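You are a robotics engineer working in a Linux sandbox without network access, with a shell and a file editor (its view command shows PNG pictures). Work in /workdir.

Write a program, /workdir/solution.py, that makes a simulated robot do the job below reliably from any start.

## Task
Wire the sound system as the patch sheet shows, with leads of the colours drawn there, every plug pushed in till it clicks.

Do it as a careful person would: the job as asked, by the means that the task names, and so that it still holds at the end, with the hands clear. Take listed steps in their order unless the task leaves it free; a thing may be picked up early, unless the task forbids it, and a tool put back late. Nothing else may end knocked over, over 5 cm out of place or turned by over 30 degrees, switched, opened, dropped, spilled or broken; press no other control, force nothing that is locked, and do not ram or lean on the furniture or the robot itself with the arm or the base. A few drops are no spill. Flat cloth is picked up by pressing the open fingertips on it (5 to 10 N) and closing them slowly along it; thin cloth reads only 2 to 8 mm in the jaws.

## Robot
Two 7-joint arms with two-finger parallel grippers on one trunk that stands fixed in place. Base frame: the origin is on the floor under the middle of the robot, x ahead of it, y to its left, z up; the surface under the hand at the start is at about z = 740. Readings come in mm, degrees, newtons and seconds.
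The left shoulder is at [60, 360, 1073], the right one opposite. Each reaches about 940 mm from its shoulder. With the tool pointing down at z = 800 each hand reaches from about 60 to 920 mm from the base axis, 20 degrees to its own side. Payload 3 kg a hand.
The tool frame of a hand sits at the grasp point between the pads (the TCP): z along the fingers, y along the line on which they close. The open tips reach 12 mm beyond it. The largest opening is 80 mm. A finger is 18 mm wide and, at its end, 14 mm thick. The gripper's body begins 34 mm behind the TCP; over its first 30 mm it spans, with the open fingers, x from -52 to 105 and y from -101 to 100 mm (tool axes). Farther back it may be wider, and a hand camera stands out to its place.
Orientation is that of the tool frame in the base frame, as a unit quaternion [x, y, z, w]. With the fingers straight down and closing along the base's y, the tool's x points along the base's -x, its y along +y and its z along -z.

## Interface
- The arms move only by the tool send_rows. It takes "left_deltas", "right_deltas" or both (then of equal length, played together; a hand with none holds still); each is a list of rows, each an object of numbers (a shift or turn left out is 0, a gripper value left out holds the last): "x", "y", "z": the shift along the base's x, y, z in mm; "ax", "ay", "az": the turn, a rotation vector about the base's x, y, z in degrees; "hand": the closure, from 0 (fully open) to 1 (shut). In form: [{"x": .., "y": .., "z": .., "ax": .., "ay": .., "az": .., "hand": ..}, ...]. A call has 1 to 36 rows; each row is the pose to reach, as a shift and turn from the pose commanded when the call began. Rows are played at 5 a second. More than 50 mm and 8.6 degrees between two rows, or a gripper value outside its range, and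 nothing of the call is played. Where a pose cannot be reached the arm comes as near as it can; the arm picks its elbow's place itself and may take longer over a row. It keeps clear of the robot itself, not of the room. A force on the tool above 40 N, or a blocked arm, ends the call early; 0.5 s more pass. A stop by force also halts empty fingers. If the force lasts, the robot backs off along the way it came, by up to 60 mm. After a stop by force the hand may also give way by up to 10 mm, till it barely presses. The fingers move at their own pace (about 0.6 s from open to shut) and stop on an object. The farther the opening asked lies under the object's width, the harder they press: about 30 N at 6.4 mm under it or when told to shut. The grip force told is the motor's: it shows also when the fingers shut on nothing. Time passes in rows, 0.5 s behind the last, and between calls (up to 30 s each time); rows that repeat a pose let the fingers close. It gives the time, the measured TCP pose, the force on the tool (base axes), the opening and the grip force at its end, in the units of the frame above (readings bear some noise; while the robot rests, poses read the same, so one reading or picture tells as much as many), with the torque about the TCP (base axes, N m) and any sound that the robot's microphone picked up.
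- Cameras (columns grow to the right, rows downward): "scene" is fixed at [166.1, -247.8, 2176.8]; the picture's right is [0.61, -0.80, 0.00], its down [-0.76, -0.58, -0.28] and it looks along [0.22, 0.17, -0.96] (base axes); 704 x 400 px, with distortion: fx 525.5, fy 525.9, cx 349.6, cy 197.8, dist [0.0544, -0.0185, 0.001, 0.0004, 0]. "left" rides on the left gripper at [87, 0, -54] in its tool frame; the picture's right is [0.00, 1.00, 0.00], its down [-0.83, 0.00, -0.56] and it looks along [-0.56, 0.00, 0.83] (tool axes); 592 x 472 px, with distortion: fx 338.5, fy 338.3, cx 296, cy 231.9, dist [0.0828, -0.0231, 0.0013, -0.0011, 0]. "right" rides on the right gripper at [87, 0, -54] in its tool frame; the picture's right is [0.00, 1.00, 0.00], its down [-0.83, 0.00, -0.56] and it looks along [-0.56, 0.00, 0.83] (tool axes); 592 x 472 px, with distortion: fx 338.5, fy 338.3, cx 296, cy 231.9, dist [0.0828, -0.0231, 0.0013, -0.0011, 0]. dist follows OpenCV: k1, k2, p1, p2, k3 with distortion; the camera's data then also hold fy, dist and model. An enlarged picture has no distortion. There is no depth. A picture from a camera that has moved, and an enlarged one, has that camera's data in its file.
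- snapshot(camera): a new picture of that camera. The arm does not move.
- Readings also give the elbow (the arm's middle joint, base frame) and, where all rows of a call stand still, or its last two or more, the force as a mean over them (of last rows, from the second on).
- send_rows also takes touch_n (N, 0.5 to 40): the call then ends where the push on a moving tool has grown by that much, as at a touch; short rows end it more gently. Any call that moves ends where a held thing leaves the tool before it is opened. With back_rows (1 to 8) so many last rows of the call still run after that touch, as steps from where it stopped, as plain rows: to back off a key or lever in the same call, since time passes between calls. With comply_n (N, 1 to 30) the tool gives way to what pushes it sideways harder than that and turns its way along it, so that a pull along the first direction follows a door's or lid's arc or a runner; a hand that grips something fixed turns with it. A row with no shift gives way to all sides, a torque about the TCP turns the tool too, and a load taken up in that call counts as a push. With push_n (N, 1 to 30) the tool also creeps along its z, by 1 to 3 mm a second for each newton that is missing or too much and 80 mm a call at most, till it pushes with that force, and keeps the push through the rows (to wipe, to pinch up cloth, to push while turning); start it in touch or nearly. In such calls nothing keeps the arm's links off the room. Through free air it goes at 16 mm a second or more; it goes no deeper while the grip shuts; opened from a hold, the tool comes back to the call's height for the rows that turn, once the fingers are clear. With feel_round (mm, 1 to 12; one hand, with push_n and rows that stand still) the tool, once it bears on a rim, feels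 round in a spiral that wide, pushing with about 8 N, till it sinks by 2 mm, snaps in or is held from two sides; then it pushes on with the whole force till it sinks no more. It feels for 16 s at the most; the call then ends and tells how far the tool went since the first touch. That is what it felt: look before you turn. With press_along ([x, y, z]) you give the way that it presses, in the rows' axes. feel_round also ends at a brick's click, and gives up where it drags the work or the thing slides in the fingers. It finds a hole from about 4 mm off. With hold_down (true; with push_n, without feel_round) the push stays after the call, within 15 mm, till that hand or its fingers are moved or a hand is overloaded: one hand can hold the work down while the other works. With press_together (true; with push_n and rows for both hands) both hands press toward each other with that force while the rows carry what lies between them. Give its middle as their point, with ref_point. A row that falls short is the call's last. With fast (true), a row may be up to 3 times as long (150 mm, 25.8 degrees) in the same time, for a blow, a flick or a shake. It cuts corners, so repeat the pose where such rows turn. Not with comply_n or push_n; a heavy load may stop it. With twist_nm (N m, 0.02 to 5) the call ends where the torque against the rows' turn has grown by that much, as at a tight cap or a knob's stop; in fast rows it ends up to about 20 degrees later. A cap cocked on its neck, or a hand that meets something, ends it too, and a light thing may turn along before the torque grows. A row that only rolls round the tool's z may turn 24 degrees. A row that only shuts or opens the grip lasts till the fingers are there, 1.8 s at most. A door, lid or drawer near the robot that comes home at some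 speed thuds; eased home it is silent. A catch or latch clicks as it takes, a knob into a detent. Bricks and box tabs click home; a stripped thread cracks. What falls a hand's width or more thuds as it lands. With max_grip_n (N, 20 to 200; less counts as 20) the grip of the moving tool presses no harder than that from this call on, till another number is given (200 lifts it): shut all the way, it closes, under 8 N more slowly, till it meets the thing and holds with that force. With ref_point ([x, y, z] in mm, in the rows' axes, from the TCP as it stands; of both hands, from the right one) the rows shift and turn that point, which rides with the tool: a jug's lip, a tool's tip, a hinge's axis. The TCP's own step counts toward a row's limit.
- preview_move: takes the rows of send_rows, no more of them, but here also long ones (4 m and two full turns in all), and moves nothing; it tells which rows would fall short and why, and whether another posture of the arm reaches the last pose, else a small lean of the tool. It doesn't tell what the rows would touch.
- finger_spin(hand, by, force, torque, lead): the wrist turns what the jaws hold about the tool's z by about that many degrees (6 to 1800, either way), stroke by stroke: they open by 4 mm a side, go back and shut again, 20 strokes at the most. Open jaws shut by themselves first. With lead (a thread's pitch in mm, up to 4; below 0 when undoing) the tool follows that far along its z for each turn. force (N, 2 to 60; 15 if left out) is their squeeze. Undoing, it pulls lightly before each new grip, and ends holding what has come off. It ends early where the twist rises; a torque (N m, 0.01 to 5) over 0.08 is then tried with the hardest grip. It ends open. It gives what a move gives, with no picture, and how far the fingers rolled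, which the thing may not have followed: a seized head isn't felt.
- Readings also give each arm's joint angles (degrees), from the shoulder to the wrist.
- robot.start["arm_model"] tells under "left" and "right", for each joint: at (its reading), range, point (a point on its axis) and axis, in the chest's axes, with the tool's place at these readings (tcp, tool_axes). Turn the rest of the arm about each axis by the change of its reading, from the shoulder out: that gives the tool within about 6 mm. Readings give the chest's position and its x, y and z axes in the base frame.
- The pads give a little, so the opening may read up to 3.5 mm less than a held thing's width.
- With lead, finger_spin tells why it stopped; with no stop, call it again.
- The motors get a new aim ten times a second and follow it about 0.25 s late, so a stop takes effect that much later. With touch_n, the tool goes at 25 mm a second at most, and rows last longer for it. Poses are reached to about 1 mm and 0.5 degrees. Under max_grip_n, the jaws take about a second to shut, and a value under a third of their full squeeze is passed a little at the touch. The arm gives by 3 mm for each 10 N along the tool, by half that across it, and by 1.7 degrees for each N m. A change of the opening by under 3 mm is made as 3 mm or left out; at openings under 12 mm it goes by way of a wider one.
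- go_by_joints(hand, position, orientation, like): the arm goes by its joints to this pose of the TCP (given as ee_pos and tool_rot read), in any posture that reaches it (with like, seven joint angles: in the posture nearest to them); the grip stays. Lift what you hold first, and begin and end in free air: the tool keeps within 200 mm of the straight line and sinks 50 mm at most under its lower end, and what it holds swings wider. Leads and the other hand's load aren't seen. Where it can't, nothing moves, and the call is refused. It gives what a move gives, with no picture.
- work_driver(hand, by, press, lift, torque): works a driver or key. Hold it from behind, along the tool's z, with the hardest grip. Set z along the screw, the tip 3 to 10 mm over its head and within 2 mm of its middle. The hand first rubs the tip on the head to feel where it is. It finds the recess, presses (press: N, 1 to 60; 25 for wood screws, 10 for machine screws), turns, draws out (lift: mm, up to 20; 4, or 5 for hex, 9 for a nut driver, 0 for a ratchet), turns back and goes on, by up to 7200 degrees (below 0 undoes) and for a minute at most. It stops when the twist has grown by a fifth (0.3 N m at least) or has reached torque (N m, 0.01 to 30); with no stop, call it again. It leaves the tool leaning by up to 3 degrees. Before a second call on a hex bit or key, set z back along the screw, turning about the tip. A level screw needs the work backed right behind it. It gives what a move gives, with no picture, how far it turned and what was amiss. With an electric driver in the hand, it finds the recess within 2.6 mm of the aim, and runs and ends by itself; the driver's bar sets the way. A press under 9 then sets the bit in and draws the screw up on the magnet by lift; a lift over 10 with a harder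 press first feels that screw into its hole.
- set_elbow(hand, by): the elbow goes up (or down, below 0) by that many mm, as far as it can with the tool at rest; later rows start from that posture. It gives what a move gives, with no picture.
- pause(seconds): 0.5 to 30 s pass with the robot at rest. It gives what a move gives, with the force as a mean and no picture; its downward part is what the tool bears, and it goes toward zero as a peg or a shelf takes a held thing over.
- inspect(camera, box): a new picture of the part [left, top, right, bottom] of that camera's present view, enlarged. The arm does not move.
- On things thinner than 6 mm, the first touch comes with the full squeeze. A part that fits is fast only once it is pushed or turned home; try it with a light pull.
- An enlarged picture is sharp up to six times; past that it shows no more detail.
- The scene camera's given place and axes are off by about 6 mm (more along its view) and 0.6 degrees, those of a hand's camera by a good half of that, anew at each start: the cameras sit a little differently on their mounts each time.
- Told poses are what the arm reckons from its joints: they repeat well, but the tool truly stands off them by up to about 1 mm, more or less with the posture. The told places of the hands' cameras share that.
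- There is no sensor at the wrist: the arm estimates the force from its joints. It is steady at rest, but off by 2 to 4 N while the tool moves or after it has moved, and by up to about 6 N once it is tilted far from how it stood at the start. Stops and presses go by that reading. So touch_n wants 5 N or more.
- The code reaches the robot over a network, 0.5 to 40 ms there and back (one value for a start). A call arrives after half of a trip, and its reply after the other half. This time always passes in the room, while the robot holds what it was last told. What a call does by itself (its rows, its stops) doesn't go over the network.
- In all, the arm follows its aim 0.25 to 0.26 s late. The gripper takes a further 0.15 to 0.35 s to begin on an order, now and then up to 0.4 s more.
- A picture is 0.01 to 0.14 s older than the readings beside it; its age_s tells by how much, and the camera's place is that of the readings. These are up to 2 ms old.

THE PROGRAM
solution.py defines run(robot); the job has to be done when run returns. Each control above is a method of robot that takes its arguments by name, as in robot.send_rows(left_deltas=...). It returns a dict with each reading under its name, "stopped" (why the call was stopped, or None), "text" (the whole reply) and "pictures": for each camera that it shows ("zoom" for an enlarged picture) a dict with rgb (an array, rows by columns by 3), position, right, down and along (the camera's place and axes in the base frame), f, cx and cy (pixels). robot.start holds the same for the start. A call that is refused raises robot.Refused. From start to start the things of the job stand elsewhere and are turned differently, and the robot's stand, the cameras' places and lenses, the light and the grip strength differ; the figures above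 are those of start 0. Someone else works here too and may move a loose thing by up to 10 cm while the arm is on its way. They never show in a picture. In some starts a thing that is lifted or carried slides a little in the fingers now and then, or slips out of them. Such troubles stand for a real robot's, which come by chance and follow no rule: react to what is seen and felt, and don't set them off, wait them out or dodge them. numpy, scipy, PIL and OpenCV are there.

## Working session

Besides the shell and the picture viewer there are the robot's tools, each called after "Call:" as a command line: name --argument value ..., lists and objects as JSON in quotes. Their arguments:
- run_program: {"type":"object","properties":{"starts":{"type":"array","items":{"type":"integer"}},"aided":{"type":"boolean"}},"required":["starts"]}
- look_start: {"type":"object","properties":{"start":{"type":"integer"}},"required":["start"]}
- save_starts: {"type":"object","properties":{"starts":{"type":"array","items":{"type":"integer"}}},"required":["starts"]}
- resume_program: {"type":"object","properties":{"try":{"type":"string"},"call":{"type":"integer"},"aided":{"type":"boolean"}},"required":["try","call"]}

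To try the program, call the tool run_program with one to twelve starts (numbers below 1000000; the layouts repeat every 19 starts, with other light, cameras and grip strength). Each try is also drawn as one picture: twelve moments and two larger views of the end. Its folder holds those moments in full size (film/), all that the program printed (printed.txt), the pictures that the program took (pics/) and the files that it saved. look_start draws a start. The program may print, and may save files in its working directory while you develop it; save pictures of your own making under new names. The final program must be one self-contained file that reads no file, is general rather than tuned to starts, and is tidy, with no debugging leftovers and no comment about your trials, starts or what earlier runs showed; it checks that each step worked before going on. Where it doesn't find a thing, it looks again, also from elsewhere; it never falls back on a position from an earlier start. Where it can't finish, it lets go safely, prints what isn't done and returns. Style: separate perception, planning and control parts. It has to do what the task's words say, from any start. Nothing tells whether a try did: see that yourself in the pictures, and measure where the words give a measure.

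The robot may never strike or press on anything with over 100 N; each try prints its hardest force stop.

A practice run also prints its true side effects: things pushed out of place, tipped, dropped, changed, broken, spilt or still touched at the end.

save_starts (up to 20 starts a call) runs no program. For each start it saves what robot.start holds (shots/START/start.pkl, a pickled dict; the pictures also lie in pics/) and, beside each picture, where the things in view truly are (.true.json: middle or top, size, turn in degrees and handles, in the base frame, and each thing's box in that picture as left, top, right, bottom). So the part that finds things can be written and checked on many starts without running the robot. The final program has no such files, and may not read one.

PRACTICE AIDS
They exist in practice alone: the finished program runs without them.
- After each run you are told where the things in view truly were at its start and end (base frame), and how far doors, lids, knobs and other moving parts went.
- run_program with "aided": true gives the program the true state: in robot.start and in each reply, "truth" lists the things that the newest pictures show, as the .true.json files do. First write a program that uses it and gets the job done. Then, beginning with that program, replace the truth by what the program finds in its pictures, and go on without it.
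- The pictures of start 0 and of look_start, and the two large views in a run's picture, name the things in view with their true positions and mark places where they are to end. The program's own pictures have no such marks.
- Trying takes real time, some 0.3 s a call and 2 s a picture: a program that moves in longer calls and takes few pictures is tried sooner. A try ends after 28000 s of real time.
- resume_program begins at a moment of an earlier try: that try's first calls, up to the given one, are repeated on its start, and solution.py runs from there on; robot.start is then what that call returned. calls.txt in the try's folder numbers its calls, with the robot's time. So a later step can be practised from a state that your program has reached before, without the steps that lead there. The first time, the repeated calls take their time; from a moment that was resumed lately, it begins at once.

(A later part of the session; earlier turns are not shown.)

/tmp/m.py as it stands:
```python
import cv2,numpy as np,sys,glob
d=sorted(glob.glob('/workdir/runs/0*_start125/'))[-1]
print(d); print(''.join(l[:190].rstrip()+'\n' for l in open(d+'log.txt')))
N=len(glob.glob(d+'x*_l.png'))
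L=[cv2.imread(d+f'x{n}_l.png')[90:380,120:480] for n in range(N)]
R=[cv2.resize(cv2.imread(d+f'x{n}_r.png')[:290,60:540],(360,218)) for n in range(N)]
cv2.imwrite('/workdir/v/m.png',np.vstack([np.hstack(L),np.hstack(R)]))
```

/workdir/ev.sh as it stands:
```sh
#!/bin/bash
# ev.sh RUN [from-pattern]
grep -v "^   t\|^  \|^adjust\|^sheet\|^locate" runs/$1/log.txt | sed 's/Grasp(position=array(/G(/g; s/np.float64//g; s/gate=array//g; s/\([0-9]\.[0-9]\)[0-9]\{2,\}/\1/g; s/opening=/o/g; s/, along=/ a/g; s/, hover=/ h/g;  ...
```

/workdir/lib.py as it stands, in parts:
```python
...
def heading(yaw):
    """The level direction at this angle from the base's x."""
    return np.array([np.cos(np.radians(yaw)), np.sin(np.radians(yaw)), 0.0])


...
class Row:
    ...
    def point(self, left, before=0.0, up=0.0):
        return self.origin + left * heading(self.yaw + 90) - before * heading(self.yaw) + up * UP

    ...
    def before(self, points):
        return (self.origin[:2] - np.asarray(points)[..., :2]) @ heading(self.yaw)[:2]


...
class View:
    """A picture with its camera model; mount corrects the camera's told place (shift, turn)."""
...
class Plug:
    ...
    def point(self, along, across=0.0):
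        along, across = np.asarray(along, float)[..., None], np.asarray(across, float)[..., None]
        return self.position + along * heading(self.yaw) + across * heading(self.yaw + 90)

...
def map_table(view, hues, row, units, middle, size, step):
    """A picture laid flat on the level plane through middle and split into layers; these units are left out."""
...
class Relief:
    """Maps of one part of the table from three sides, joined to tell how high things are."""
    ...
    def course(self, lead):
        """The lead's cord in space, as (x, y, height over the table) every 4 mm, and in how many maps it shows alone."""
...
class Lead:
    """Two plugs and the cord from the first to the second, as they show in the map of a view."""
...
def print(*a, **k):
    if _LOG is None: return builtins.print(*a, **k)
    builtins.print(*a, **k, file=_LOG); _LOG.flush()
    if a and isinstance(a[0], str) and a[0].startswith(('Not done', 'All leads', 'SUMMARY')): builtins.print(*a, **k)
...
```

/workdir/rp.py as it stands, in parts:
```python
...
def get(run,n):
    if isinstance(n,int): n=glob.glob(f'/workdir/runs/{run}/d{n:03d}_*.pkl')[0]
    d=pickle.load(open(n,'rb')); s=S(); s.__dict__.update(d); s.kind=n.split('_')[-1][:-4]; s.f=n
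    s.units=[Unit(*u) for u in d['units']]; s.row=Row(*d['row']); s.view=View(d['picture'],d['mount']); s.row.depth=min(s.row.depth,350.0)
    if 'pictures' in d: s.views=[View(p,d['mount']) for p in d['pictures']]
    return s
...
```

```bash
cd /workdir && python3 /tmp/m.py
```

```text
/workdir/runs/023_start125/
   t578.6 l n14 [565.4 276.2 996.2] e[-1.1  1.4 -0.1] r[ 0.1 -0.1  0.3] F[-1.8, -0.1, -1.3] w80.0 j[24, 2, -24, 128, 36, 60, -121]
   t582.6 r n7 [530.7  42.9 829.1] e[-2.2  0.4  1. ] r[-0.1 -0.3 -0.4] F[-0.7, 1.0, 0.4] w50.2 j[35, 31, 6, 115, -5, 30, 4] {'touch_n': 7.0}
   t584.4 r n3 [528.5  43.3 860.1] e[-0.3  0.1 -0.8] r[0. 0. 0.] F[-0.2, 2.5, 1.1] w50.2 j[34, 27, 6, 116, -4, 33, 3] {'touch_n': 7.0}
   t585.7 r n1 [528.5  43.3 860.1] e[-0.3  0.2 -0.8] r[0. 0. 0.] F[-0.2, 2.6, 1.2] w80.0 j[34, 27, 6, 116, -4, 33, 3]
   t587.7 r n6 [528.5  43.3 860.1] e[0.4 0.  0. ] r[-0.1 -0.1  0.2] F[0.4, 0.7, -0.6] w80.0 j[2, 39, 32, 108, 34, 50, -38] {'touch_n': 7.0}
   t590.2 r n9 [528.5  43.3 860.1] e[ 0.8 -0.5  0. ] r[0.2 0.  0.2] F[0.6, 1.3, -1.2] w80.0 j[54, 29, -9, 112, -31, 41, 31] {'touch_n': 7.0}
   t591.5 r n3 [528.5  43.3 860.1] e[ 0.6  0.5 -0.1] r[-0.1 -0.2 -0. ] F[-0.7, 1.5, 0.6] w80.0 j[65, 35, -16, 107, -45, 55, 44] {'touch_n': 7.0}
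   t597.0 r n12 [528.5  43.3 980.1] e[ 0.3 -0.2 -0.1] r[ 0.  -0.3  0.1] F[1.5, -0.1, 0.4] w80.0 j[66, 23, -15, 107, -43, 65, 37] {'touch_n': 7.0}
SUMMARY {'STEP': 0, 'SCAN': 0, 'FETCH': 0, 'MISSED': 0, 'PUSH': 0, 'snap': 0, 'RESEAT': 0, 'SNAG': 0, 'TRACK': 0, 'pop': 0, 'thud': 0} real 100
```

View /workdir/v/m.png

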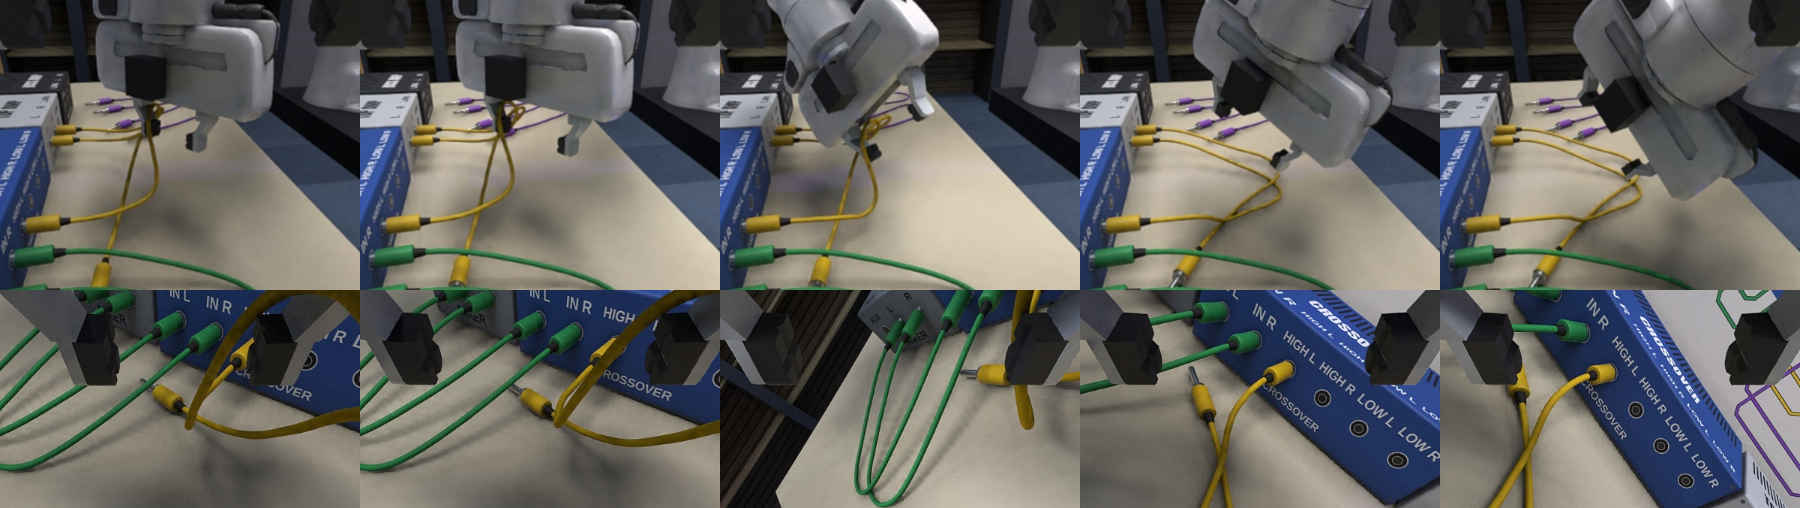

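```bash
cd /workdir && sed -n 1,400p src/d_leads.py
```

```text
# ----------------------------------------------------------------------------------------------
# Perception: plugs and cords on the table
# ----------------------------------------------------------------------------------------------

@dataclass(eq=False)
class Plug:
    position: np.ndarray      # the barrel's middle
    yaw: float                # toward the tip
    colour: int
    score: float = 1.0

    def point(self, along, across=0.0):
        along, across = np.asarray(along, float)[..., None], np.asarray(across, float)[..., None]
        return self.position + along * heading(self.yaw) + across * heading(self.yaw + 90)

    def overlaps(self, other):
        """Whether the two would have their barrels or their boots in one place."""
        return any(np.linalg.norm(self.point(along)[:2] - other.point(along)[:2]) < gap for along, gap in ((0, 14), (-20, 7)))


def seated_plug(box, index, colour):
    return Plug(box.socket(index) - SHOULDER_AT * heading(box.yaw), box.yaw, colour)


@dataclass(eq=False)
class TableMap:
    """What lies on the table, as layers that run from 0 to 1. Rows run along x, columns along y."""
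    corner: np.ndarray
    step: float
    tints: list               # a layer for each colour of lead
    dark: np.ndarray          # the plugs' black boots
    metal: np.ndarray         # their pins
    seen: np.ndarray
    beyond: np.ndarray = None     # what is past the table's edge
    view: View = None

    BARREL = grid(np.linspace(-13, 13, 9), np.linspace(-6, 6, 5))
    AROUND = np.r_[grid(np.linspace(-12, 12, 5), [-10.5, 10.5]), grid([-18.5, 18.5], [-7, -5, 5, 7])]
    COLLAR = grid([17.5, 21, 25, 29], [-2, 0, 2])
    PIN = grid(np.linspace(26, 46, 6), [-1.5, 0, 1.5])
    BOOT = grid([-18, -20, -22], [-1, 0, 1])
    CORD = grid([-28, -31, -34], [0])

    def __post_init__(self):
        self.coloured = np.max(self.tints, 0)

    def cells(self, points):
        return (np.asarray(points)[..., :2] - self.corner[:2]) / self.step

    def points(self, mask):
        return self.corner[:2] + self.step * np.argwhere(mask)

    def read(self, layer, points):
        cells = self.cells(points)
        return sample(layer, cells[..., 0], cells[..., 1])

    def as_seen(self, plug):
        """Where a raised plug shows in the map."""
        return Plug(self.view.at_height(plug.position, self.corner[2]), plug.yaw, plug.colour)

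    def lifted(self, layer, height):
        """A layer as it would lie if all that it shows were at this height over the table."""
        camera = self.view.position
        scale = (camera[2] - self.corner[2]) / (camera[2] - TABLE_Z - height)
        row, column = self.cells(camera) * (1 - scale)
        return cv2.warpAffine(layer, np.array([[scale, 0, column], [0, scale, row]]), layer.shape[::-1],
                              flags=cv2.INTER_LINEAR | cv2.WARP_INVERSE_MAP)

    def outline(self, balls):
        """The cells that these balls (x, y, z, radius) cover."""
        cover = np.zeros(self.seen.shape, np.uint8)
        for cell, radius in zip(self.cells(self.view.at_height(balls[:, :3], self.corner[2])), balls[:, 3]):
            cv2.circle(cover, (round(4 * cell[1]), round(4 * cell[0])), round(4 * radius / self.step), 1, -1, shift=2)
        return cover

    def widths(self, colour, cord):
        """How wide that colour shows across each point of a cord in space."""
        path = self.view.at_height(cord, self.corner[2])[:, :2]
        return self.read(self.tints[colour], beside(path, np.arange(-10.0, 10.1))).sum(1)

    def plug_scores(self, colour, poses):
        """How much a plug of this colour shows at each pose (x, y, yaw); 1.8 at the most."""
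        cos, sin = (f(np.radians(poses[:, 2:])) for f in (np.cos, np.sin))

        def mean(layer, spots):
            points = np.stack([poses[:, :1] + cos * spots[:, 0] - sin * spots[:, 1],
                               poses[:, 1:2] + sin * spots[:, 0] + cos * spots[:, 1]], -1)
            return self.read(layer, points).mean(1)

        own = self.tints[colour]
        barrel = 0.4 * mean(own, self.BARREL) + 0.6 * np.minimum(mean(self.coloured, self.BARREL),
                                                                 2 * mean(own, self.BARREL))
        return (barrel ** 2 - 0.4 * mean(own, self.AROUND) - 0.3 * mean(own, self.COLLAR) + 0.4 * mean(self.metal, self.PIN)
                + 0.25 * mean(self.dark, self.BOOT) - 0.1 * mean(own, self.BOOT) + 0.15 * mean(self.coloured, self.CORD))

    def fit_plug(self, colour, seed):
        """The likeliest plug whose barrel lies at this place."""
        poses = np.array([(*(seed + along * heading(yaw)[:2]), yaw) for yaw in range(0, 360, 8) for along in range(-12, 13, 2)])
        moves = np.array(list(itertools.product((0, -1, 1, -2, 2), repeat=3)))
        for size in ([1.5, 1.5, 4], [0.7, 0.7, 2], [0.3, 0.3, 0.8], [0, 0, 0]):
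            scores = self.plug_scores(colour, poses)
            pose = poses[np.argmax(scores)]
            poses = pose + moves * size
        return Plug(np.r_[pose[:2], self.corner[2]], float(wrap(pose[2])), colour, float(scores.max()))

    def find_plugs(self, colour):
        """The plugs of a colour that show in the map, the clearest first."""
        thick = cv2.GaussianBlur(self.tints[colour], (0, 0), 4.5 / self.step)
        seeds, found, plugs = self.points(thick > 0.55)[np.argsort(-thick[thick > 0.55])], [], []
        while len(seeds):
            found.append(self.fit_plug(colour, seeds[0]))
            along, across = local(seeds, found[-1].position, found[-1].yaw)
            covered = (np.abs(along) < BARREL_HALF + 2) & (np.abs(across) < BARREL_RADIUS + 1) & (found[-1].score > 1.4)
            seeds = seeds[~covered & (np.linalg.norm(seeds - seeds[0], axis=1) > 8)]
        for plug in sorted(found, key=lambda plug: -plug.score):
            if plug.score > 1.1 and not any(plug.overlaps(other) for other in plugs):
                plugs.append(plug)
        return plugs

    def follow_cord(self, plug, others, length=520.0):
        """Follows a plug's cord, which is stiff, through its crossings.

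        Gives for each of the other plugs that it may lead to a list of (cost, path), and the best open path.
        Where that hangs over the table's edge, it is drawn straight on to the cord's full length.
        """
        stride, turns = 4.0, np.radians(np.arange(-20.0, 20.1, 2.5))
        own = cv2.GaussianBlur(self.tints[plug.colour], (0, 0), 1.2 / self.step)
        ridge = np.minimum(own / 0.8, 1.0)
        hidden = np.maximum(self.coloured - self.tints[plug.colour], ~self.seen).astype(np.float32)
        price = (3.0 * (1 - ridge) ** 2 * (1 - 0.85 * cv2.dilate(hidden, np.ones((5, 5))))).astype(np.float32)
        angle = np.radians(plug.yaw + 180 + np.array([-8.0, 0.0, 8.0]).repeat(3))
        place = plug.point(np.full(9, BOOT_END_AT), np.tile([-1.5, 0, 1.5], 3))[:, :2]
        cost, bend = np.zeros(9), np.zeros(9)
        places, parents, arrivals = [place], [], {other: [] for other in others}

        def path_to(level, index):
            path = []
            for k in range(level, -1, -1):
                path.append(places[k][index])
                index = parents[k - 1][index] if k else 0
            return np.array(path[::-1])

        open_end, hanging = 12, None
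        for level in range(1, int(length / stride)):
            parent = np.repeat(np.arange(len(cost)), len(turns))
            turn = np.tile(turns, len(cost))
            angle = angle[parent] + turn
            step = stride * np.c_[np.cos(angle), np.sin(angle)]
            place = place[parent] + step
            met = self.read(price, np.stack([place, place - step / 2], 1)).mean(1)
            cost = cost[parent] + met + 6.0 * turn ** 2 + 10.0 * (turn - bend[parent]) ** 2
            bend = 0.6 * bend[parent] + 0.4 * turn
            order = np.argsort(cost)
            order = order[cost[order] < cost[order[0]] + 14]
            keys = np.round(np.c_[place[order] / 1.5, angle[order] / 0.07]).astype(np.int64) @ [1 << 40, 1 << 20, 1]
            keep = order[np.sort(np.unique(keys, return_index=True)[1])[:900]]
            place, angle, cost, bend = place[keep], angle[keep], cost[keep], bend[keep]
            places.append(place)
            parents.append(parent[keep])
            if self.read(ridge, place[:1])[0] > 0.5 and cost[0] < 6 + 0.3 * level and level * stride < CORD_LENGTH + 50:
                open_end = max(level, open_end)
            over = (self.read(self.beyond, place) > 0.5) & (cost < min(cost[0] + 2, 6 + 0.1 * level))
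            if hanging is None and over.any() and 3 < level < CORD_LENGTH / stride:
                path = path_to(level, int(np.argmax(over)))
                rest = (CORD_LENGTH - level * stride) * unit(path[-1] - path[-3])
                hanging = resampled(np.r_[path, [path[-1] + rest]], stride)
            for other in others:
                miss = np.linalg.norm(place - other.point(BOOT_END_AT - 2)[:2], axis=1)
                skew = np.abs(wrap(np.degrees(angle) - other.yaw))
                total = np.where((miss < 5) & (skew < 35), cost + (miss / 4) ** 2 + (skew / 20) ** 2, np.inf)
                if np.isfinite(total.min()):
                    arrivals[other].append((float(total.min()), path_to(level, int(np.argmin(total)))))
        return arrivals, path_to(open_end, 0) if hanging is None else hanging


def map_table(view, hues, row, units, middle, size, step):
    """A picture laid flat on the level plane through middle and split into layers; these units are left out."""
    corner = middle - np.r_[size, 0.0] / 2
    shape = tuple(int(length / step) for length in size)
    image, seen = view.flatten(corner, [step, 0, 0], [0, step, 0], shape)
    cover = np.zeros(shape, np.uint8)
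    for box in units:
        half = box.half_width() + 3
        corners = [box.front().point(left, before, up)
                   for left in (-half, half) for before in (1.0, -400.0) for up in (0.0, UNIT_HEIGHT)]
        cells = (view.at_height(corners, corner[2]) - corner)[:, 1::-1] / step
        cv2.fillConvexPoly(cover, cv2.convexHull(cells.astype(np.int32)), 1)
    beyond = row.before(corner[:2] + step * np.moveaxis(np.indices(shape), 0, -1)) > row.depth
    seen &= (cover == 0) & ~beyond
    hue, saturation, value = hsv(cv2.GaussianBlur(balanced(image, seen), (0, 0), 0.7 / step))
    tints = []
    for tint in hues:
        near = np.clip((32 - np.abs(wrap(hue - tint))) / 12, 0, 1) * np.clip((value - 0.12) / 0.1, 0, 1) * seen
        full = max(np.percentile(np.r_[saturation[(near > 0.9) & (saturation > 0.3)], 0.5], 70), 0.45)
        tints.append((near * np.clip((saturation / full - 0.4) / 0.35, 0, 1)).astype(np.float32))
    plain = ((1 - np.max(tints, 0)) * seen).astype(np.float32)
    around = cv2.morphologyEx(value, cv2.MORPH_CLOSE, cv2.getStructuringElement(cv2.MORPH_ELLIPSE, (int(13 / step),) * 2))
    darker = (1 - value / (around + 1e-3)) * (around > 0.4)
    dark, metal = (np.clip((darker - least) / span, 0, 1) * plain for least, span in ((0.3, 0.25), (0.04, 0.16)))
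    table = TableMap(corner, step, tints, dark, metal, seen, beyond.astype(np.float32), view)
    table.image = balanced(image, seen)  #D
    return table


def seat_shift(view, hues, box, index, colour):
    """How far the plug in a socket is from where it should be, seen from above. None if no plug shows there."""
    home = seated_plug(box, index, colour)
    table = map_table(view, hues, box.front(), [], home.point(-10), (180, 150), 0.5)
    places = home.point(*grid(np.arange(-26.0, 22.1, 0.5), np.arange(-12.0, 12.1)).T)
    scores = table.plug_scores(colour, np.c_[places[:, :2], np.full(len(places), box.yaw)])
    print('   seat', index, places[np.argmax(scores)] - home.position, scores.max().round(2))  #D
    return np.median(places[scores > scores.max() - 0.01], 0) - home.position if scores.max() > 0.7 else None


def cheapest_way(costs):
    """The index of the cheapest smooth way through a stack of layers of costs, one cell in each."""
    steps = grid(np.arange(-1, 2), np.arange(-2, 3))
    tolls, totals = 0.08 * (steps ** 2).sum(1), [costs[0]]
    for layer in costs[1:]:
        padded = np.pad(totals[-1], 2, constant_values=np.inf)
        totals.append(layer + np.min([np.roll(padded, step, (0, 1)) + toll for step, toll in zip(steps, tolls)], 0)[2:-2, 2:-2])
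    cells = [np.array(np.unravel_index(np.argmin(totals[-1]), totals[-1].shape))]
    for total in totals[-2::-1]:
        near = np.clip(cells[-1] + steps, 0, np.array(total.shape) - 1)
        cells.append(near[np.argmin(total[tuple(near.T)] + tolls)])
    return np.arange(len(costs)), *np.array(cells[::-1]).T


class Relief:
    """Maps of one part of the table from three sides, joined to tell how high things are."""
    HEIGHTS = np.arange(-10.0, 59.0, 2.0)

    def __init__(self, tables):
        self.tables = tables
        self.bare = [np.clip(table.seen - table.coloured - table.dark, 0, 1) for table in tables]

    def _most(self, layers, height):
        """What at least two of the maps show at one place of this height."""
        a, b, c = (table.lifted(layer, height) for table, layer in zip(self.tables, layers))
        return np.maximum(np.minimum(a, b), np.minimum(np.maximum(a, b), c))

    def _filled(self, layers, height):
        """The same, where the third doesn't see the bare table either."""
        bare = np.max([table.lifted(layer, height) for table, layer in zip(self.tables, self.bare)], 0)
        return np.minimum(self._most(layers, height), 1 - bare)

    def lying(self):
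        """The map of what lies on the table itself."""
        tints = [np.max([self._filled(layers, height) for height in (0.0, 2.5, 5.0, 7.5)], 0)
                 for layers in zip(*(table.tints for table in self.tables))]
        dark, metal, seen = (self._most(layers, BARREL_RADIUS) for layers in zip(
            *((table.dark, table.metal, table.seen.astype(np.float32)) for table in self.tables)))
        return TableMap(self.tables[0].corner, self.tables[0].step, tints, dark, metal, seen > 0.5)

    def course(self, lead):
        """The lead's cord in space, as (x, y, height over the table) every 4 mm, and in how many maps it shows alone."""
        colour = lead.plugs[0].colour
        flat = np.insert(beside(resampled(lead.path, 4.0), np.arange(-4.0, 4.1)), 2, TABLE_Z + LYING_HEIGHT, axis=2)
        points = np.stack([lead.view.at_height(flat, TABLE_Z + height) for height in np.arange(2.0, 75.0, 1.5)], 2)
        misfit = 0.003 * (points[..., 2] - TABLE_Z)
        for table in self.tables:
            own = table.tints[colour]
            price = 1 - cv2.GaussianBlur(own + 0.5 * (table.coloured - own) + 0.5 * ~table.seen, (0, 0), 1.5 / table.step)
            misfit += table.read(price.astype(np.float32), table.view.at_height(points, table.corner[2]))
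        cord = ndimage.uniform_filter1d(points[cheapest_way(misfit)], 3, axis=0, mode="nearest")
        widths = np.sort([table.widths(colour, cord) for table in self.tables], 0)
        return cord - TABLE_Z * UP, (widths < 6.8).sum(0) * (widths[1] > 3.0)

    def others(self, plug, cord):
        """The cords and barrels but for this plug and its cord, as (x, y, height over the table)."""
        balls = [np.insert(resampled(cord, 2.0) + TABLE_Z * UP, 3, CORD_RADIUS + 3.0, axis=1)]
        barrel = plug.point(*grid(np.arange(-14.0, 14.1, 2.0), [-5.0, 0.0, 5.0]).T)[:, :2]
        balls += [np.c_[barrel, np.tile([TABLE_Z + height, 5.0], (len(barrel), 1))] for height in (3.0, 8.0, 13.0)]
        filled = False
        for colour, layers in enumerate(zip(*(table.tints for table in self.tables))):
            if colour == plug.colour:
                layers = [layer * (1 - table.outline(np.concatenate(balls))) for table, layer in zip(self.tables, layers)]
            filled = filled | np.stack([self._filled(layers, height) > 0.5 for height in self.HEIGHTS], -1)
        edges = np.diff(filled.astype(np.int8), prepend=0, append=0)
        bottom, top = np.argwhere(edges > 0), np.argwhere(edges < 0)
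        heights = (self.HEIGHTS[bottom[:, 2]] + self.HEIGHTS[top[:, 2] - 1]) / 2
        points = np.c_[self.tables[0].corner[:2] + self.tables[0].step * bottom[:, :2], heights]
        return points[(heights > -4) & (heights < SOCKET_HEIGHT + 6)]


def over_barrel(plug, others):
    """The stretch of a cord that shows at both ends of a barrel, but not against the barrel's like colour."""
    along, across = local(others, plug.position, plug.yaw)
    ends = [others[(side * along > 12) & (side * along < 32) & (np.abs(across) < 13) & (others[:, 2] > 9)]
            for side in (-1, 1)]
    if min(map(len, ends)) < 20:
        return others[:0]
    return beside(resampled(np.array([np.median(end, 0) for end in ends]), 1.0), np.arange(-2.0, 2.1)).reshape(-1, 3)


@dataclass(eq=False)
class Lead:
    """Two plugs and the cord from the first to the second, as they show in the map of a view."""
    plugs: tuple
    path: np.ndarray
    cost: float
    view: View

    def reversed(self):
        return Lead(self.plugs[::-1], self.path[::-1], self.cost, self.view)


def trace_leads(table, anchors, loose):
    """The likeliest cord between every two of the plugs, and from each of them to a plug that doesn't show."""
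    leads, ends = {}, anchors + loose
    for end in ends:
        arrivals, path = table.follow_cord(end, [other for other in ends if other is not end])
        yaw = yaw_of(path[-1] - path[-3])
        unseen = Plug(np.r_[path[-1], end.position[2]] - BOOT_END_AT * heading(yaw), yaw, end.colour, 0.0)
        leads[frozenset([end])] = Lead((end, unseen), path, 25.0, table.view)
        for other, routes in arrivals.items():
            stretch, spread = (1.02, 22.0) if end in anchors or other in anchors else (1.0, 10.0)
            for cost, path in routes:
                cost += 4.0 * np.log1p(((path_length(path) - stretch * CORD_LENGTH) / spread) ** 2)
                key = frozenset((end, other))
                if key not in leads or cost < leads[key].cost:
                    leads[key] = Lead((end, other), path, cost, table.view)
    for first, second in itertools.combinations(ends, 2):
        key = frozenset((first, second))
        if key not in leads or leads[key].cost > 30.0:
            parts = leads[frozenset([first])].path, leads[frozenset([second])].path[::-1]
            leads[key] = Lead((first, second), np.concatenate(parts), 30.0, table.view)
    return leads


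def pairings(ends, leads, count):
    """Every way to make count leads of the plugs; a plug may be left over as a false one."""
    if count == 0:
        yield []
    elif ends:
        yield from pairings(ends[1:], leads, count)
        for other in ends:
            for rest in pairings([end for end in ends[1:] if end is not other], leads, count - 1):
                yield [leads[frozenset((ends[0], other))]] + rest


def sort_out(table, anchors, loose, count, before):
    """Which plugs belong together. anchors are seated ends, before the plugs of the last look.

    Gives how certain the answer is, and the leads.
    """
    def price(leads):
        plugs = [plug for lead in leads for plug in lead.plugs]
        total = sum(lead.cost + 12.0 * max(1.4 - plug.score, 0) * (plug in loose) for lead in leads for plug in lead.plugs) / 2
        untouched = [plug for lead in leads if anchors and not set(anchors) & set(lead.plugs) for plug in lead.plugs]
        return (total + 20.0 * sum(plug.score - 1.1 for plug in loose if plug not in plugs)
                + sum(min([np.linalg.norm(plug.position - old.position) / 20 for old in before] + [1.5]) for plug in untouched))

    options = [leads for leads in pairings(anchors + loose, trace_leads(table, anchors, loose), count)
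               if sum(bool(set(anchors) & set(lead.plugs)) for lead in leads) == len(anchors)]
    options.sort(key=price)
    if not options:
        return -np.inf, []
    margin = min([price(other) - price(options[0]) for other in options[1:2]] + [20.0])
    return margin - 30.0 * sum(plug.score == 0 for lead in options[0] for plug in lead.plugs), options[0]
```

```bash
cd /workdir && cat > t10.py <<'E'
from rp import *
import sys
out=[]
for f in sorted(glob.glob('/workdir/runs/01[369]_*/d*_close.pkl')):
    try:
        s=get(None,f)
        p=Plug(s.plug[0],s.plug[1],s.colour,s.plug[2])
        if not hasattr(s,'eye'): continue
        v=View(s.eye[0]); v.position=s.eye[1]
        rel=Relief([map_table(w,s.hues,s.row,s.units,p.point(-55)+max(s.row.before(p.point(-35))+60-s.row.depth,0)*heading(s.row.yaw),(400,400),1.0) for w in s.views])
        cord,views=rel.course(Lead((p,p),s.path,0,v))
        if len(cord)>26: out.append((f[14:-10],cord[[0,3,6,9,12,15,20,25],2]))
    except Exception as e: print(f,repr(e))
pickle.dump(out,open('heights.pkl','wb'))
H=np.array([o[1] for o in out]); print(len(H)); print(np.percentile(H,[50,90,97,99,100],axis=0))
for f,h in out:
    if (h>11+0.2*4*np.array([0,3,6,9,12,15,20,25])).any(): print(f,h.round())
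E
time python3 t10.py
```

```text
600
[[ 6.5   6.    5.    4.    3.5   3.5   2.    2.  ]
 [14.   14.05 15.5  18.   17.75 19.55 18.65 14.  ]
 [46.   48.5  48.   41.51 38.51 41.   56.   57.63]
 [72.5  72.5  73.   73.5  67.02 71.01 73.5  69.5 ]
 [74.   74.   74.   73.5  70.5  73.5  74.   71.  ]]
013_start101/d021 [14. 17. 21. 24. 29. 34. 44. 52.]
013_start101/d035 [23. 24. 28. 32. 40. 48. 60. 70.]
013_start101/d041 [24. 24. 28. 34. 41. 50. 60. 70.]
013_start101/d047 [20. 23. 28. 32. 41. 49. 60. 68.]
013_start101/d061 [12. 14. 14. 23. 32. 41. 56. 71.]
013_start101/d067 [13. 14. 14. 23. 32. 41. 56. 71.]
013_start101/d073 [24. 24. 28. 34. 41. 48. 60. 70.]
013_start101/d087 [12. 14. 14. 23. 32. 41. 56. 71.]
013_start101/d093 [23. 24. 28. 34. 41. 50. 60. 70.]
013_start101/d099 [20. 22. 25. 34. 41. 50. 60. 70.]
013_start101/d113 [12. 14. 14. 23. 32. 41. 56. 71.]
013_start101/d119 [20. 22. 26. 32. 40. 48. 60. 70.]
013_start101/d211 [72. 72. 74. 74. 69. 72. 74. 64.]
013_start101/d217 [74. 74. 74. 74. 70. 74. 74. 64.]
013_start101/d223 [74. 74. 74. 74. 69. 72. 74. 62.]
013_start101/d230 [72. 72. 74. 74. 69. 72. 74. 62.]
013_start101/d237 [74. 74. 74. 74. 69. 72. 74. 62.]
013_start101/d244 [72. 72. 73. 71. 66. 71. 72. 58.]
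013_start101/d251 [74. 74. 74. 74. 69. 72. 74. 62.]
013_start101/d258 [72. 72. 73. 74. 67. 70. 74. 62.]
013_start102/d023 [16. 16. 16. 16. 16. 16. 14. 14.]
013_start104/d039 [12. 14. 16. 16. 18. 18. 18. 18.]
013_start98/d017 [12. 12. 10.  8.  6.  4.  4.  4.]
016_start102/d023 [14. 14. 14. 14. 14. 14. 14. 12.]
016_start108/d055 [46. 44. 44. 40. 38. 35. 30. 25.]
016_start108/d057 [46. 45. 43. 40. 38. 34. 30. 24.]
016_start108/d064 [46. 46. 44. 41. 38. 34. 28. 24.]
016_start108/d066 [46. 46. 44. 41. 38. 35. 30. 23.]
016_start108/d068 [46. 45. 43. 40. 38. 34. 28. 22.]
016_start108/d075 [46. 45. 44. 41. 38. 34. 28. 22.]
016_start108/d077 [44. 45. 44. 40. 38. 34. 28. 22.]
016_start108/d079 [46. 46. 44. 41. 36. 32. 25. 18.]
016_start108/d086 [46. 46. 46. 42. 36. 31. 23. 16.]
016_start108/d088 [46. 46. 46. 42. 36. 31. 23. 16.]
016_start108/d092 [46. 46. 45. 41. 36. 30. 23. 16.]
016_start108/d094 [46. 47. 46. 41. 34. 29. 22. 14.]
016_start108/d101 [47. 47. 46. 40. 34. 29. 22. 14.]
016_start108/d103 [47. 47. 46. 40. 33. 28. 20. 14.]
016_start108/d105 [46. 47. 46. 42. 34. 28. 20. 15.]
016_start108/d112 [46. 48. 47. 41. 34. 28. 20. 14.]
016_start108/d121 [46. 48. 48. 42. 34. 28. 18. 12.]
016_start108/d123 [46. 48. 48. 42. 34. 28. 20. 13.]
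016_start108/d130 [46. 48. 48. 42. 34. 28. 20. 14.]
016_start108/d132 [47. 48. 47. 40. 32. 26. 18. 12.]
016_start108/d136 [46. 48. 47. 42. 34. 28. 20. 14.]
016_start108/d138 [46. 48. 48. 42. 35. 29. 22. 15.]
016_start108/d145 [46. 48. 48. 43. 36. 30. 22. 14.]
016_start108/d147 [46. 48. 48. 43. 36. 30. 22. 16.]
016_start108/d149 [48. 50. 47. 40. 34. 28. 20. 14.]
016_start108/d156 [47. 50. 47. 40. 34. 28. 20. 14.]
016_start108/d158 [46. 49. 50. 44. 37. 31. 23. 17.]
016_start108/d160 [47. 50. 47. 42. 35. 30. 22. 14.]
016_start108/d167 [48. 50. 48. 42. 35. 30. 22. 16.]
016_start108/d169 [46. 48. 50. 46. 39. 34. 26. 18.]
016_start108/d171 [46. 49. 50. 45. 39. 34. 26. 18.]
016_start108/d178 [47. 50. 50. 46. 40. 34. 26. 18.]
016_start109/d034 [17. 17. 18. 20. 20. 20. 24. 24.]
016_start109/d036 [14. 14. 16. 17. 17. 20. 20. 20.]
016_start110/d031 [17. 18. 22. 26. 29. 33. 36. 40.]
016_start110/d095 [12. 10. 10.  8.  8.  7.  4.  2.]
016_start110/d320 [12. 12. 12. 12. 12. 11. 11.  9.]
016_start112/d042 [18. 18. 18. 18. 16. 15. 12. 10.]
019_start108/d028 [12. 10.  8.  8.  6.  6.  4.  2.]
019_start110/d031 [14. 18. 22. 26. 28. 30. 36. 36.]
019_start117/d017 [12. 12. 10.  8.  5.  4.  4.  4.]
019_start118/d068 [14. 12.  8.  6.  5.  4.  4.  4.]
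019_start118/d075 [12. 12. 10.  8.  8.  8.  5.  5.]
019_start118/d081 [14. 12.  9.  7.  6.  5.  5.  2.]
019_start118/d088 [16. 14. 11.  8.  7.  6.  6.  4.]
019_start118/d094 [14. 14. 10.  8.  8.  6.  4.  4.]
019_start118/d100 [14. 12. 11. 10.  8.  6.  4.  4.]
019_start118/d114 [14. 16. 16. 16. 15. 14. 11.  8.]
019_start121/d023 [16. 16. 16. 16. 16. 16. 16. 15.]
019_start121/d032 [12. 12. 12. 12. 14. 14. 15. 16.]
019_start123/d039 [14. 14. 16. 18. 20. 20. 20. 20.]
019_start125/d023 [39. 36. 34. 31. 28. 27. 22. 19.]
019_start125/d025 [45. 41. 38. 35. 32. 29. 23. 18.]
019_start125/d029 [45. 41. 38. 34. 32. 28. 23. 17.]
019_start126/d041 [23. 23. 23. 23. 23. 24. 28. 30.]
real	3m45.772s
user	3m19.676s
sys	0m14.079s
```

```bash
cd /workdir && ./ev.sh 019_start118 170 | grep -v "^CLOSE\|^UNWIND" | awk '/^SCAN/{n++; last=$0; next} {if(last){print "  (" n " scans) " last; last=""; n=0}; print}' | tail -78 | cut -c1-175
```

```text
STEP 1 (1, 2) left [477. 131. 746.] 49 0.5 stuck 0
GRASP 0 True [-0.9 -0.3  0. ] 0 1.79 0 G([475.06, 129.4 , 754.5 ] y49.1 t12, o28 a-2 h0.0, ([0., 0., 0.]))
PUSH (1, 2) True True [ 0.3 -0.3 -0. ] [-0.01  1.49  0.32]
  (1 scans) SCAN 25 2 [] [(446, -262, -23, 1.78), (414, -321, -25, 1.77), (441, -136, 15, 1.73), (481, -209, 8, 1.71)] -> [([1, 0], 5.7, 416), ([2, 3], 2.9, 420)] 7.2
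STEP 2 (1, 4) left [ 441. -136.  746.] 15 0.48 stuck 0
GRASP 0 True [1.1 0.9 0. ] -2 1.71 0 G([ 440.28, -135.56,  754.5 ] y13.1 t12, o28 a-2 h0.0, ([0., 0., 0.]))
PUSH (1, 4) True True [ 4.9 -0.3 -0.1] [-0.01  1.36  0.26]
  (1 scans) SCAN 28 2 [(1, 4)] [(592, 66, 0, 1.0), (496, -227, -41, 1.77), (413, -317, -51, 1.76), (464, -218, -57, 1.7)] -> [([1, 0], 4.7, 444), ([2, 3], 2.6, 420)] 8.0
STEP 2 (3, 1) right [ 496. -227.  746.] -41 0.66 stuck 0
GRASP 112 True [-1.   1.6  0. ] -1 1.7 28 G([ 496.7 , -226.82,  754.5 ] y-14.0 t12, o35 a2 h0.0, ([0., 0., 0.]))
FETCH (G([363.93, -83.42, 759.5 ] y-70.8 t4.0, o14.0 a-197.0 h0.0, ([0., 0., 0.])), 'to', array([324.,  37., 757.]), 'lift', 16, 'cost', 66, 'turn', 0, array([ 414., -108
  (1 scans) SCAN 30 2 [(1, 4)] [(592, 66, 0, 1.0), (383, -235, -56, 1.78), (456, -104, -37, 1.69), (428, -103, -57, 1.63)] -> [([2, 0], 3.5, 432), ([1, 3], 2.6, 416)] 7.0
STEP 2 (3, 1) right [ 456. -104.  746.] -37 0.76 stuck 1
GRASP 184 True [-0.3 -0.3  0. ] -1 1.6 28 G([ 456.88, -105.85,  754.5 ] y-10.0 t12, o35 a2 h18.0, ([ -3.13, -17.73,   0.  ]))
FETCH (G([342.52,   1.15, 759.  ] y-85.1 t4.0, o22.0 a-157.0 h0.0, ([0., 0., 0.])), 'to', array([ 362., -119.,  757.]), 'lift', 50, 'cost', 104, 'turn', 0, array([ 467., 
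SEATS {(1, 4): [1.7, -2.0]}
  (5 scans) SCAN 37 2 [(1, 4)] [(595, 33, 0, 1.0)] -> [] -inf
STEP 2 (3, 1) right [ 469. -212.  746.] -53 0.79 stuck 2
GRASP 164 True [-1.4  1.9  0. ] 1 1.58 28 G([ 468.9 , -211.85,  754.5 ] y-24.0 t12, o35 a2 h0.0, ([0., 0., 0.]))
FETCH None
  (5 scans) SCAN 43 2 [(1, 4)] [(595, 33, 0, 1.0)] -> [] -inf
STEP 2 (3, 1) right [ 469. -212.  746.] -53 0.79 stuck 3
GRASP 166 True [-1.8  1.2  0. ] 1 1.59 28 G([ 468.7 , -211.91,  754.5 ] y-24.0 t12, o35 a2 h0.0, ([0., 0., 0.]))
FETCH None
  (5 scans) SCAN 49 2 [(1, 4)] [(595, 33, 0, 1.0)] -> [] -inf
STEP 2 (3, 1) right [ 469. -213.  746.] -53 0.79 stuck 4
GRASP 163 True [-1.8  2.2  0. ] 2 1.59 28 G([ 468.75, -211.93,  754.5 ] y-23.1 t12, o35 a2 h0.0, ([0., 0., 0.]))
FETCH (G([ 424.95, -156.09,  756.  ] y-59.3 t4.0, o14.0 a-69.0 h0.0, ([0., 0., 0.])), 'to', array([ 425., -256.,  757.]), 'lift', 50, 'cost', 99, 'turn', 0, array([ 449.,
SEATS {(1, 4): [1.5, -2.0]}
  (5 scans) SCAN 56 2 [(1, 4)] [(595, 33, 0, 1.0)] -> [] -inf
STEP 2 (3, 1) right [ 465. -301.  746.] -75 0.87 stuck 5
GRASP 241 True [-3.7  5.1  0. ] 2 1.66 28 G([ 461.48, -297.88,  754.5 ] y-44.3 t12, o35 a2 h0.0, ([0., 0., 0.]))
FETCH (G([ 428.79, -196.  ,  756.  ] y-74.4 t4.0, o14.0 a-109.0 h0.0, ([0., 0., 0.])), 'to', array([ 449., -136.,  757.]), 'lift', 50, 'cost', 126, 'turn', 0, array([ 466
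  (5 scans) SCAN 62 2 [(1, 4)] [(595, 37, 0, 1.0)] -> [] -inf
RESEAT (1, 4) 0.0 True False [-0.  -0.3  0.3]
  (5 scans) SCAN 67 2 [] [(475, 50, 17, 1.75), (385, -277, -79, 1.7), (493, -226, -57, 1.7), (466, -233, -64, 1.67)] -> [([0, 2], 3.1, 420), ([1, 3], 4.3, 424)] 3.2
STEP 2 (3, 2) right [ 385. -277.  746.] -79 0.97 stuck 0
GRASP 0 True [-0.6  3.2  0. ] 0 1.69 0 G([ 384.25, -271.84,  754.5 ] y-78.8 t12, o28 a-2 h0.0, ([0., 0., 0.]))
PUSH (3, 2) True True [ 1.5 -0.3 -0.1] [-0.   -0.16 -0.05]
  (5 scans) SCAN 74 2 [(3, 2)] [(594, -384, 0, 1.0), (464, 40, 44, 1.78), (528, -217, -10, 1.46)] -> [([0, -1], 25.0, 48), ([2, 1], 1.8, 420)] -10.0
STEP 2 (1, 5) right [ 530. -236.  746.] -26 0.51 stuck 0
GRASP 324 True [-1.5  0.8  0. ] 0 1.62 0 G([ 530.64, -236.49,  754.5 ] y-26.0 t16, o23 a2 h18.0, ([ -5.26, -10.79,   0.  ]))
FETCH (G([ 369.75, -217.44,  753.6 ] y40.3 t4.0, o14.0 a-173.0 h0.0, ([0., 0., 0.])), 'to', array([ 310., -297.,  757.]), 'lift', 50, 'cost', 48, 'turn', 0, array([ 441.,
  (5 scans) SCAN 80 2 [(3, 2)] [(594, -384, 0, 1.0), (431, -7, 56, 1.76), (498, -221, 24, 1.58)] -> [([0, -1], 25.0, 48), ([1, 2], 30.0, 413)] -30.0
STEP 2 (1, 5) right [ 509. -243.  746.] -6 0.46 stuck 1
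GRASP 106 True [-1.2  0.6  0. ] -1 1.57 -28 G([ 509.47, -242.58,  754.5 ] y-34.7 t12, o35 a2 h0.0, ([0., 0., 0.]))
FETCH None
SEATS {(3, 2): [0.8, -1.0]}
  (5 scans) SCAN 87 2 [(3, 2)] [(594, -383, 0, 1.0), (431, -6, 56, 1.78), (499, -221, 26, 1.68), (509, -246, -2, 1.63)] -> [([0, 3], 30.0, 904), ([2, 1], 2.7, 416)] 0.7
STEP 2 (1, 5) right [ 509. -243.  746.] -6 0.46 stuck 2
GRASP 138 True [-3.7  1.5  0. ] -4 1.56 -28 G([ 507.15, -241.66,  754.5 ] y-38.0 t12, o35 a2 h0.0, ([0., 0., 0.]))
FETCH (G([ 357.41, -339.5 ,  756.  ] y124.7 t4.0, o22.0 a-253.0 h0.0, ([0., 0., 0.])), 'to', array([ 537., -480.,  757.]), 'lift', 50, 'cost', 158, 'turn', 0, array([ 489
SNAG [ 508.2 -477.   893.7] [-3.7, 2.8, -2.7]
  (5 scans) SCAN 93 2 [(3, 2)] [(594, -383, 0, 1.0), (419, -6, 80, 1.69)] -> [([0, -1], 25.0, 48), ([1, -1], 25.0, 220)] -40.0
STEP 2 (1, 5) right [ 548. -295.  746.] 24 0.46 stuck 3
GRASP inf True [-1.3  2.3  0. ] -6 1.42 None None
FETCH (G([ 442.9 , -360.09,  754.5 ] y48.2 t4.0, o14.0 a-125.0 h0.0, ([0., 0., 0.])), 'to', array([ 343., -460.,  757.]), 'lift', 50, 'cost', 35, 'turn', 0, array([ 418.,
  (5 scans) SCAN 99 2 [(3, 2)] [(594, -383, 0, 1.0), (421, -27, 73, 1.73)] -> [([0, -1], 25.0, 48), ([1, -1], 25.0, 204)] -40.0
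STEP 2 (1, 5) right [ 540. -288.  746.] 22 0.46 stuck 4
GRASP 11 True [-3.2  0.2  0. ] -3 1.5 -28 G([ 539.07, -287.49,  754.5 ] y-8.8 t16, o35 a2 h0.0, ([0., 0., 0.]))
PUSH (1, 5) False False [-35.4  -0.1  -0.1] [-0.   -0.16 -0.05]
SEATS {(3, 2): [0.5, -1.0]}
  (1 scans) SCAN 103 2 [(3, 2)] [(590, -354, 0, 1.0), (487, -279, -22, 1.74), (425, -17, 61, 1.71), (504, -204, 69, 1.67)] -> [([0, 1], 4.2, 428), ([3, 2], 3.2, 420)] 18.8
STEP 2 (1, 5) right [ 487. -279.  746.] -22 0.54 stuck 5
GRASP 0 True [-0.9  0.4  0. ] -2 1.71 0 G([ 487.7 , -279.68,  754.5 ] y-23.6 t12, o28 a2 h0.0, ([0., 0., 0.]))
PUSH (1, 5) True True [3.4 0.1 0.4] [ 0.   -0.07  0.17]
  (1 scans) SCAN 106 2 [] [(425, -18, 60, 1.76), (504, -192, 60, 1.76)] -> [([1, 0], 3.6, 420)] 20.0
STEP 2 (1, 4) right [425. -18. 746.] 60 0.5 stuck 0
GRASP 0 True [-0.8 -2.6  0. ] 1 1.76 0 G([425.44, -18.98, 754.5 ] y61.1 t12, o28 a2 h0.0, ([0., 0., 0.]))
PUSH (1, 4) True True [0.6 2.6 0. ] [ 0.   -0.07  0.17]
SEATS {(0, 2): [1.5, -1.0], (0, 1): [1.2, 1.0], (1, 1): [0.7, -0.5], (1, 0): [0.5, -0.0], (1, 3): [1.5, -1.5], (1, 2): [1.5, -2.0], (1, 5): [1.7, -1.0], (1, 4): [2.0, -1.
  (1 scans) SCAN 113 2 [(1, 4)] [(593, 55, 0, 1.0), (502, -179, 7, 1.73)] -> [([1, 0], 4.9, 440)] 20.0
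STEP 2 (3, 1) right [ 502. -179.  746.] 7 0.39 stuck 0
GRASP 0 True [-0.3  2.4  0. ] -1 1.44 0 G([ 499.9 , -176.73,  754.5 ] y6.0 t12, o28 a-2 h0.0, ([0., 0., 0.]))
PUSH (3, 1) True True [5.2 2.8 1.3] [-0.01  0.93  0.84]
SEATS {(0, 2): [2.0, -2.0], (0, 1): [1.0, -0.0], (1, 1): [0.0, -1.0], (1, 0): [1.7, -0.0], (1, 3): [2.5, -0.5], (1, 2): [1.0, -1.5], (1, 5): [3.0, -1.0], (1, 4): [2.7, -2
All leads are wired.
SUMMARY {'STEP': 24, 'SCAN': 69, 'FETCH': 10, 'MISSED': 0, 'PUSH': 14, 'snap': 13, 'RESEAT': 1, 'SNAG': 1, 'TRACK': 0, 'pop': 1, 'thud': 0} real 2877
```

```bash
cd /workdir && ls runs/019_start118 | sed -n 25,40p | tr '\n' ' '; python3 rp.py 019_start118 25 28 29 31 38 75
```

```text
d024_held.pkl d025_scan.pkl d026_close.pkl d027_held.pkl d028_scan.pkl d029_close.pkl d030_scan.pkl d031_close.pkl d032_seat.pkl d033_scan.pkl d034_scan.pkl d035_scan.pkl d036_scan.pkl d037_scan.pkl d038_close.pkl d039_scan.pkl 
```

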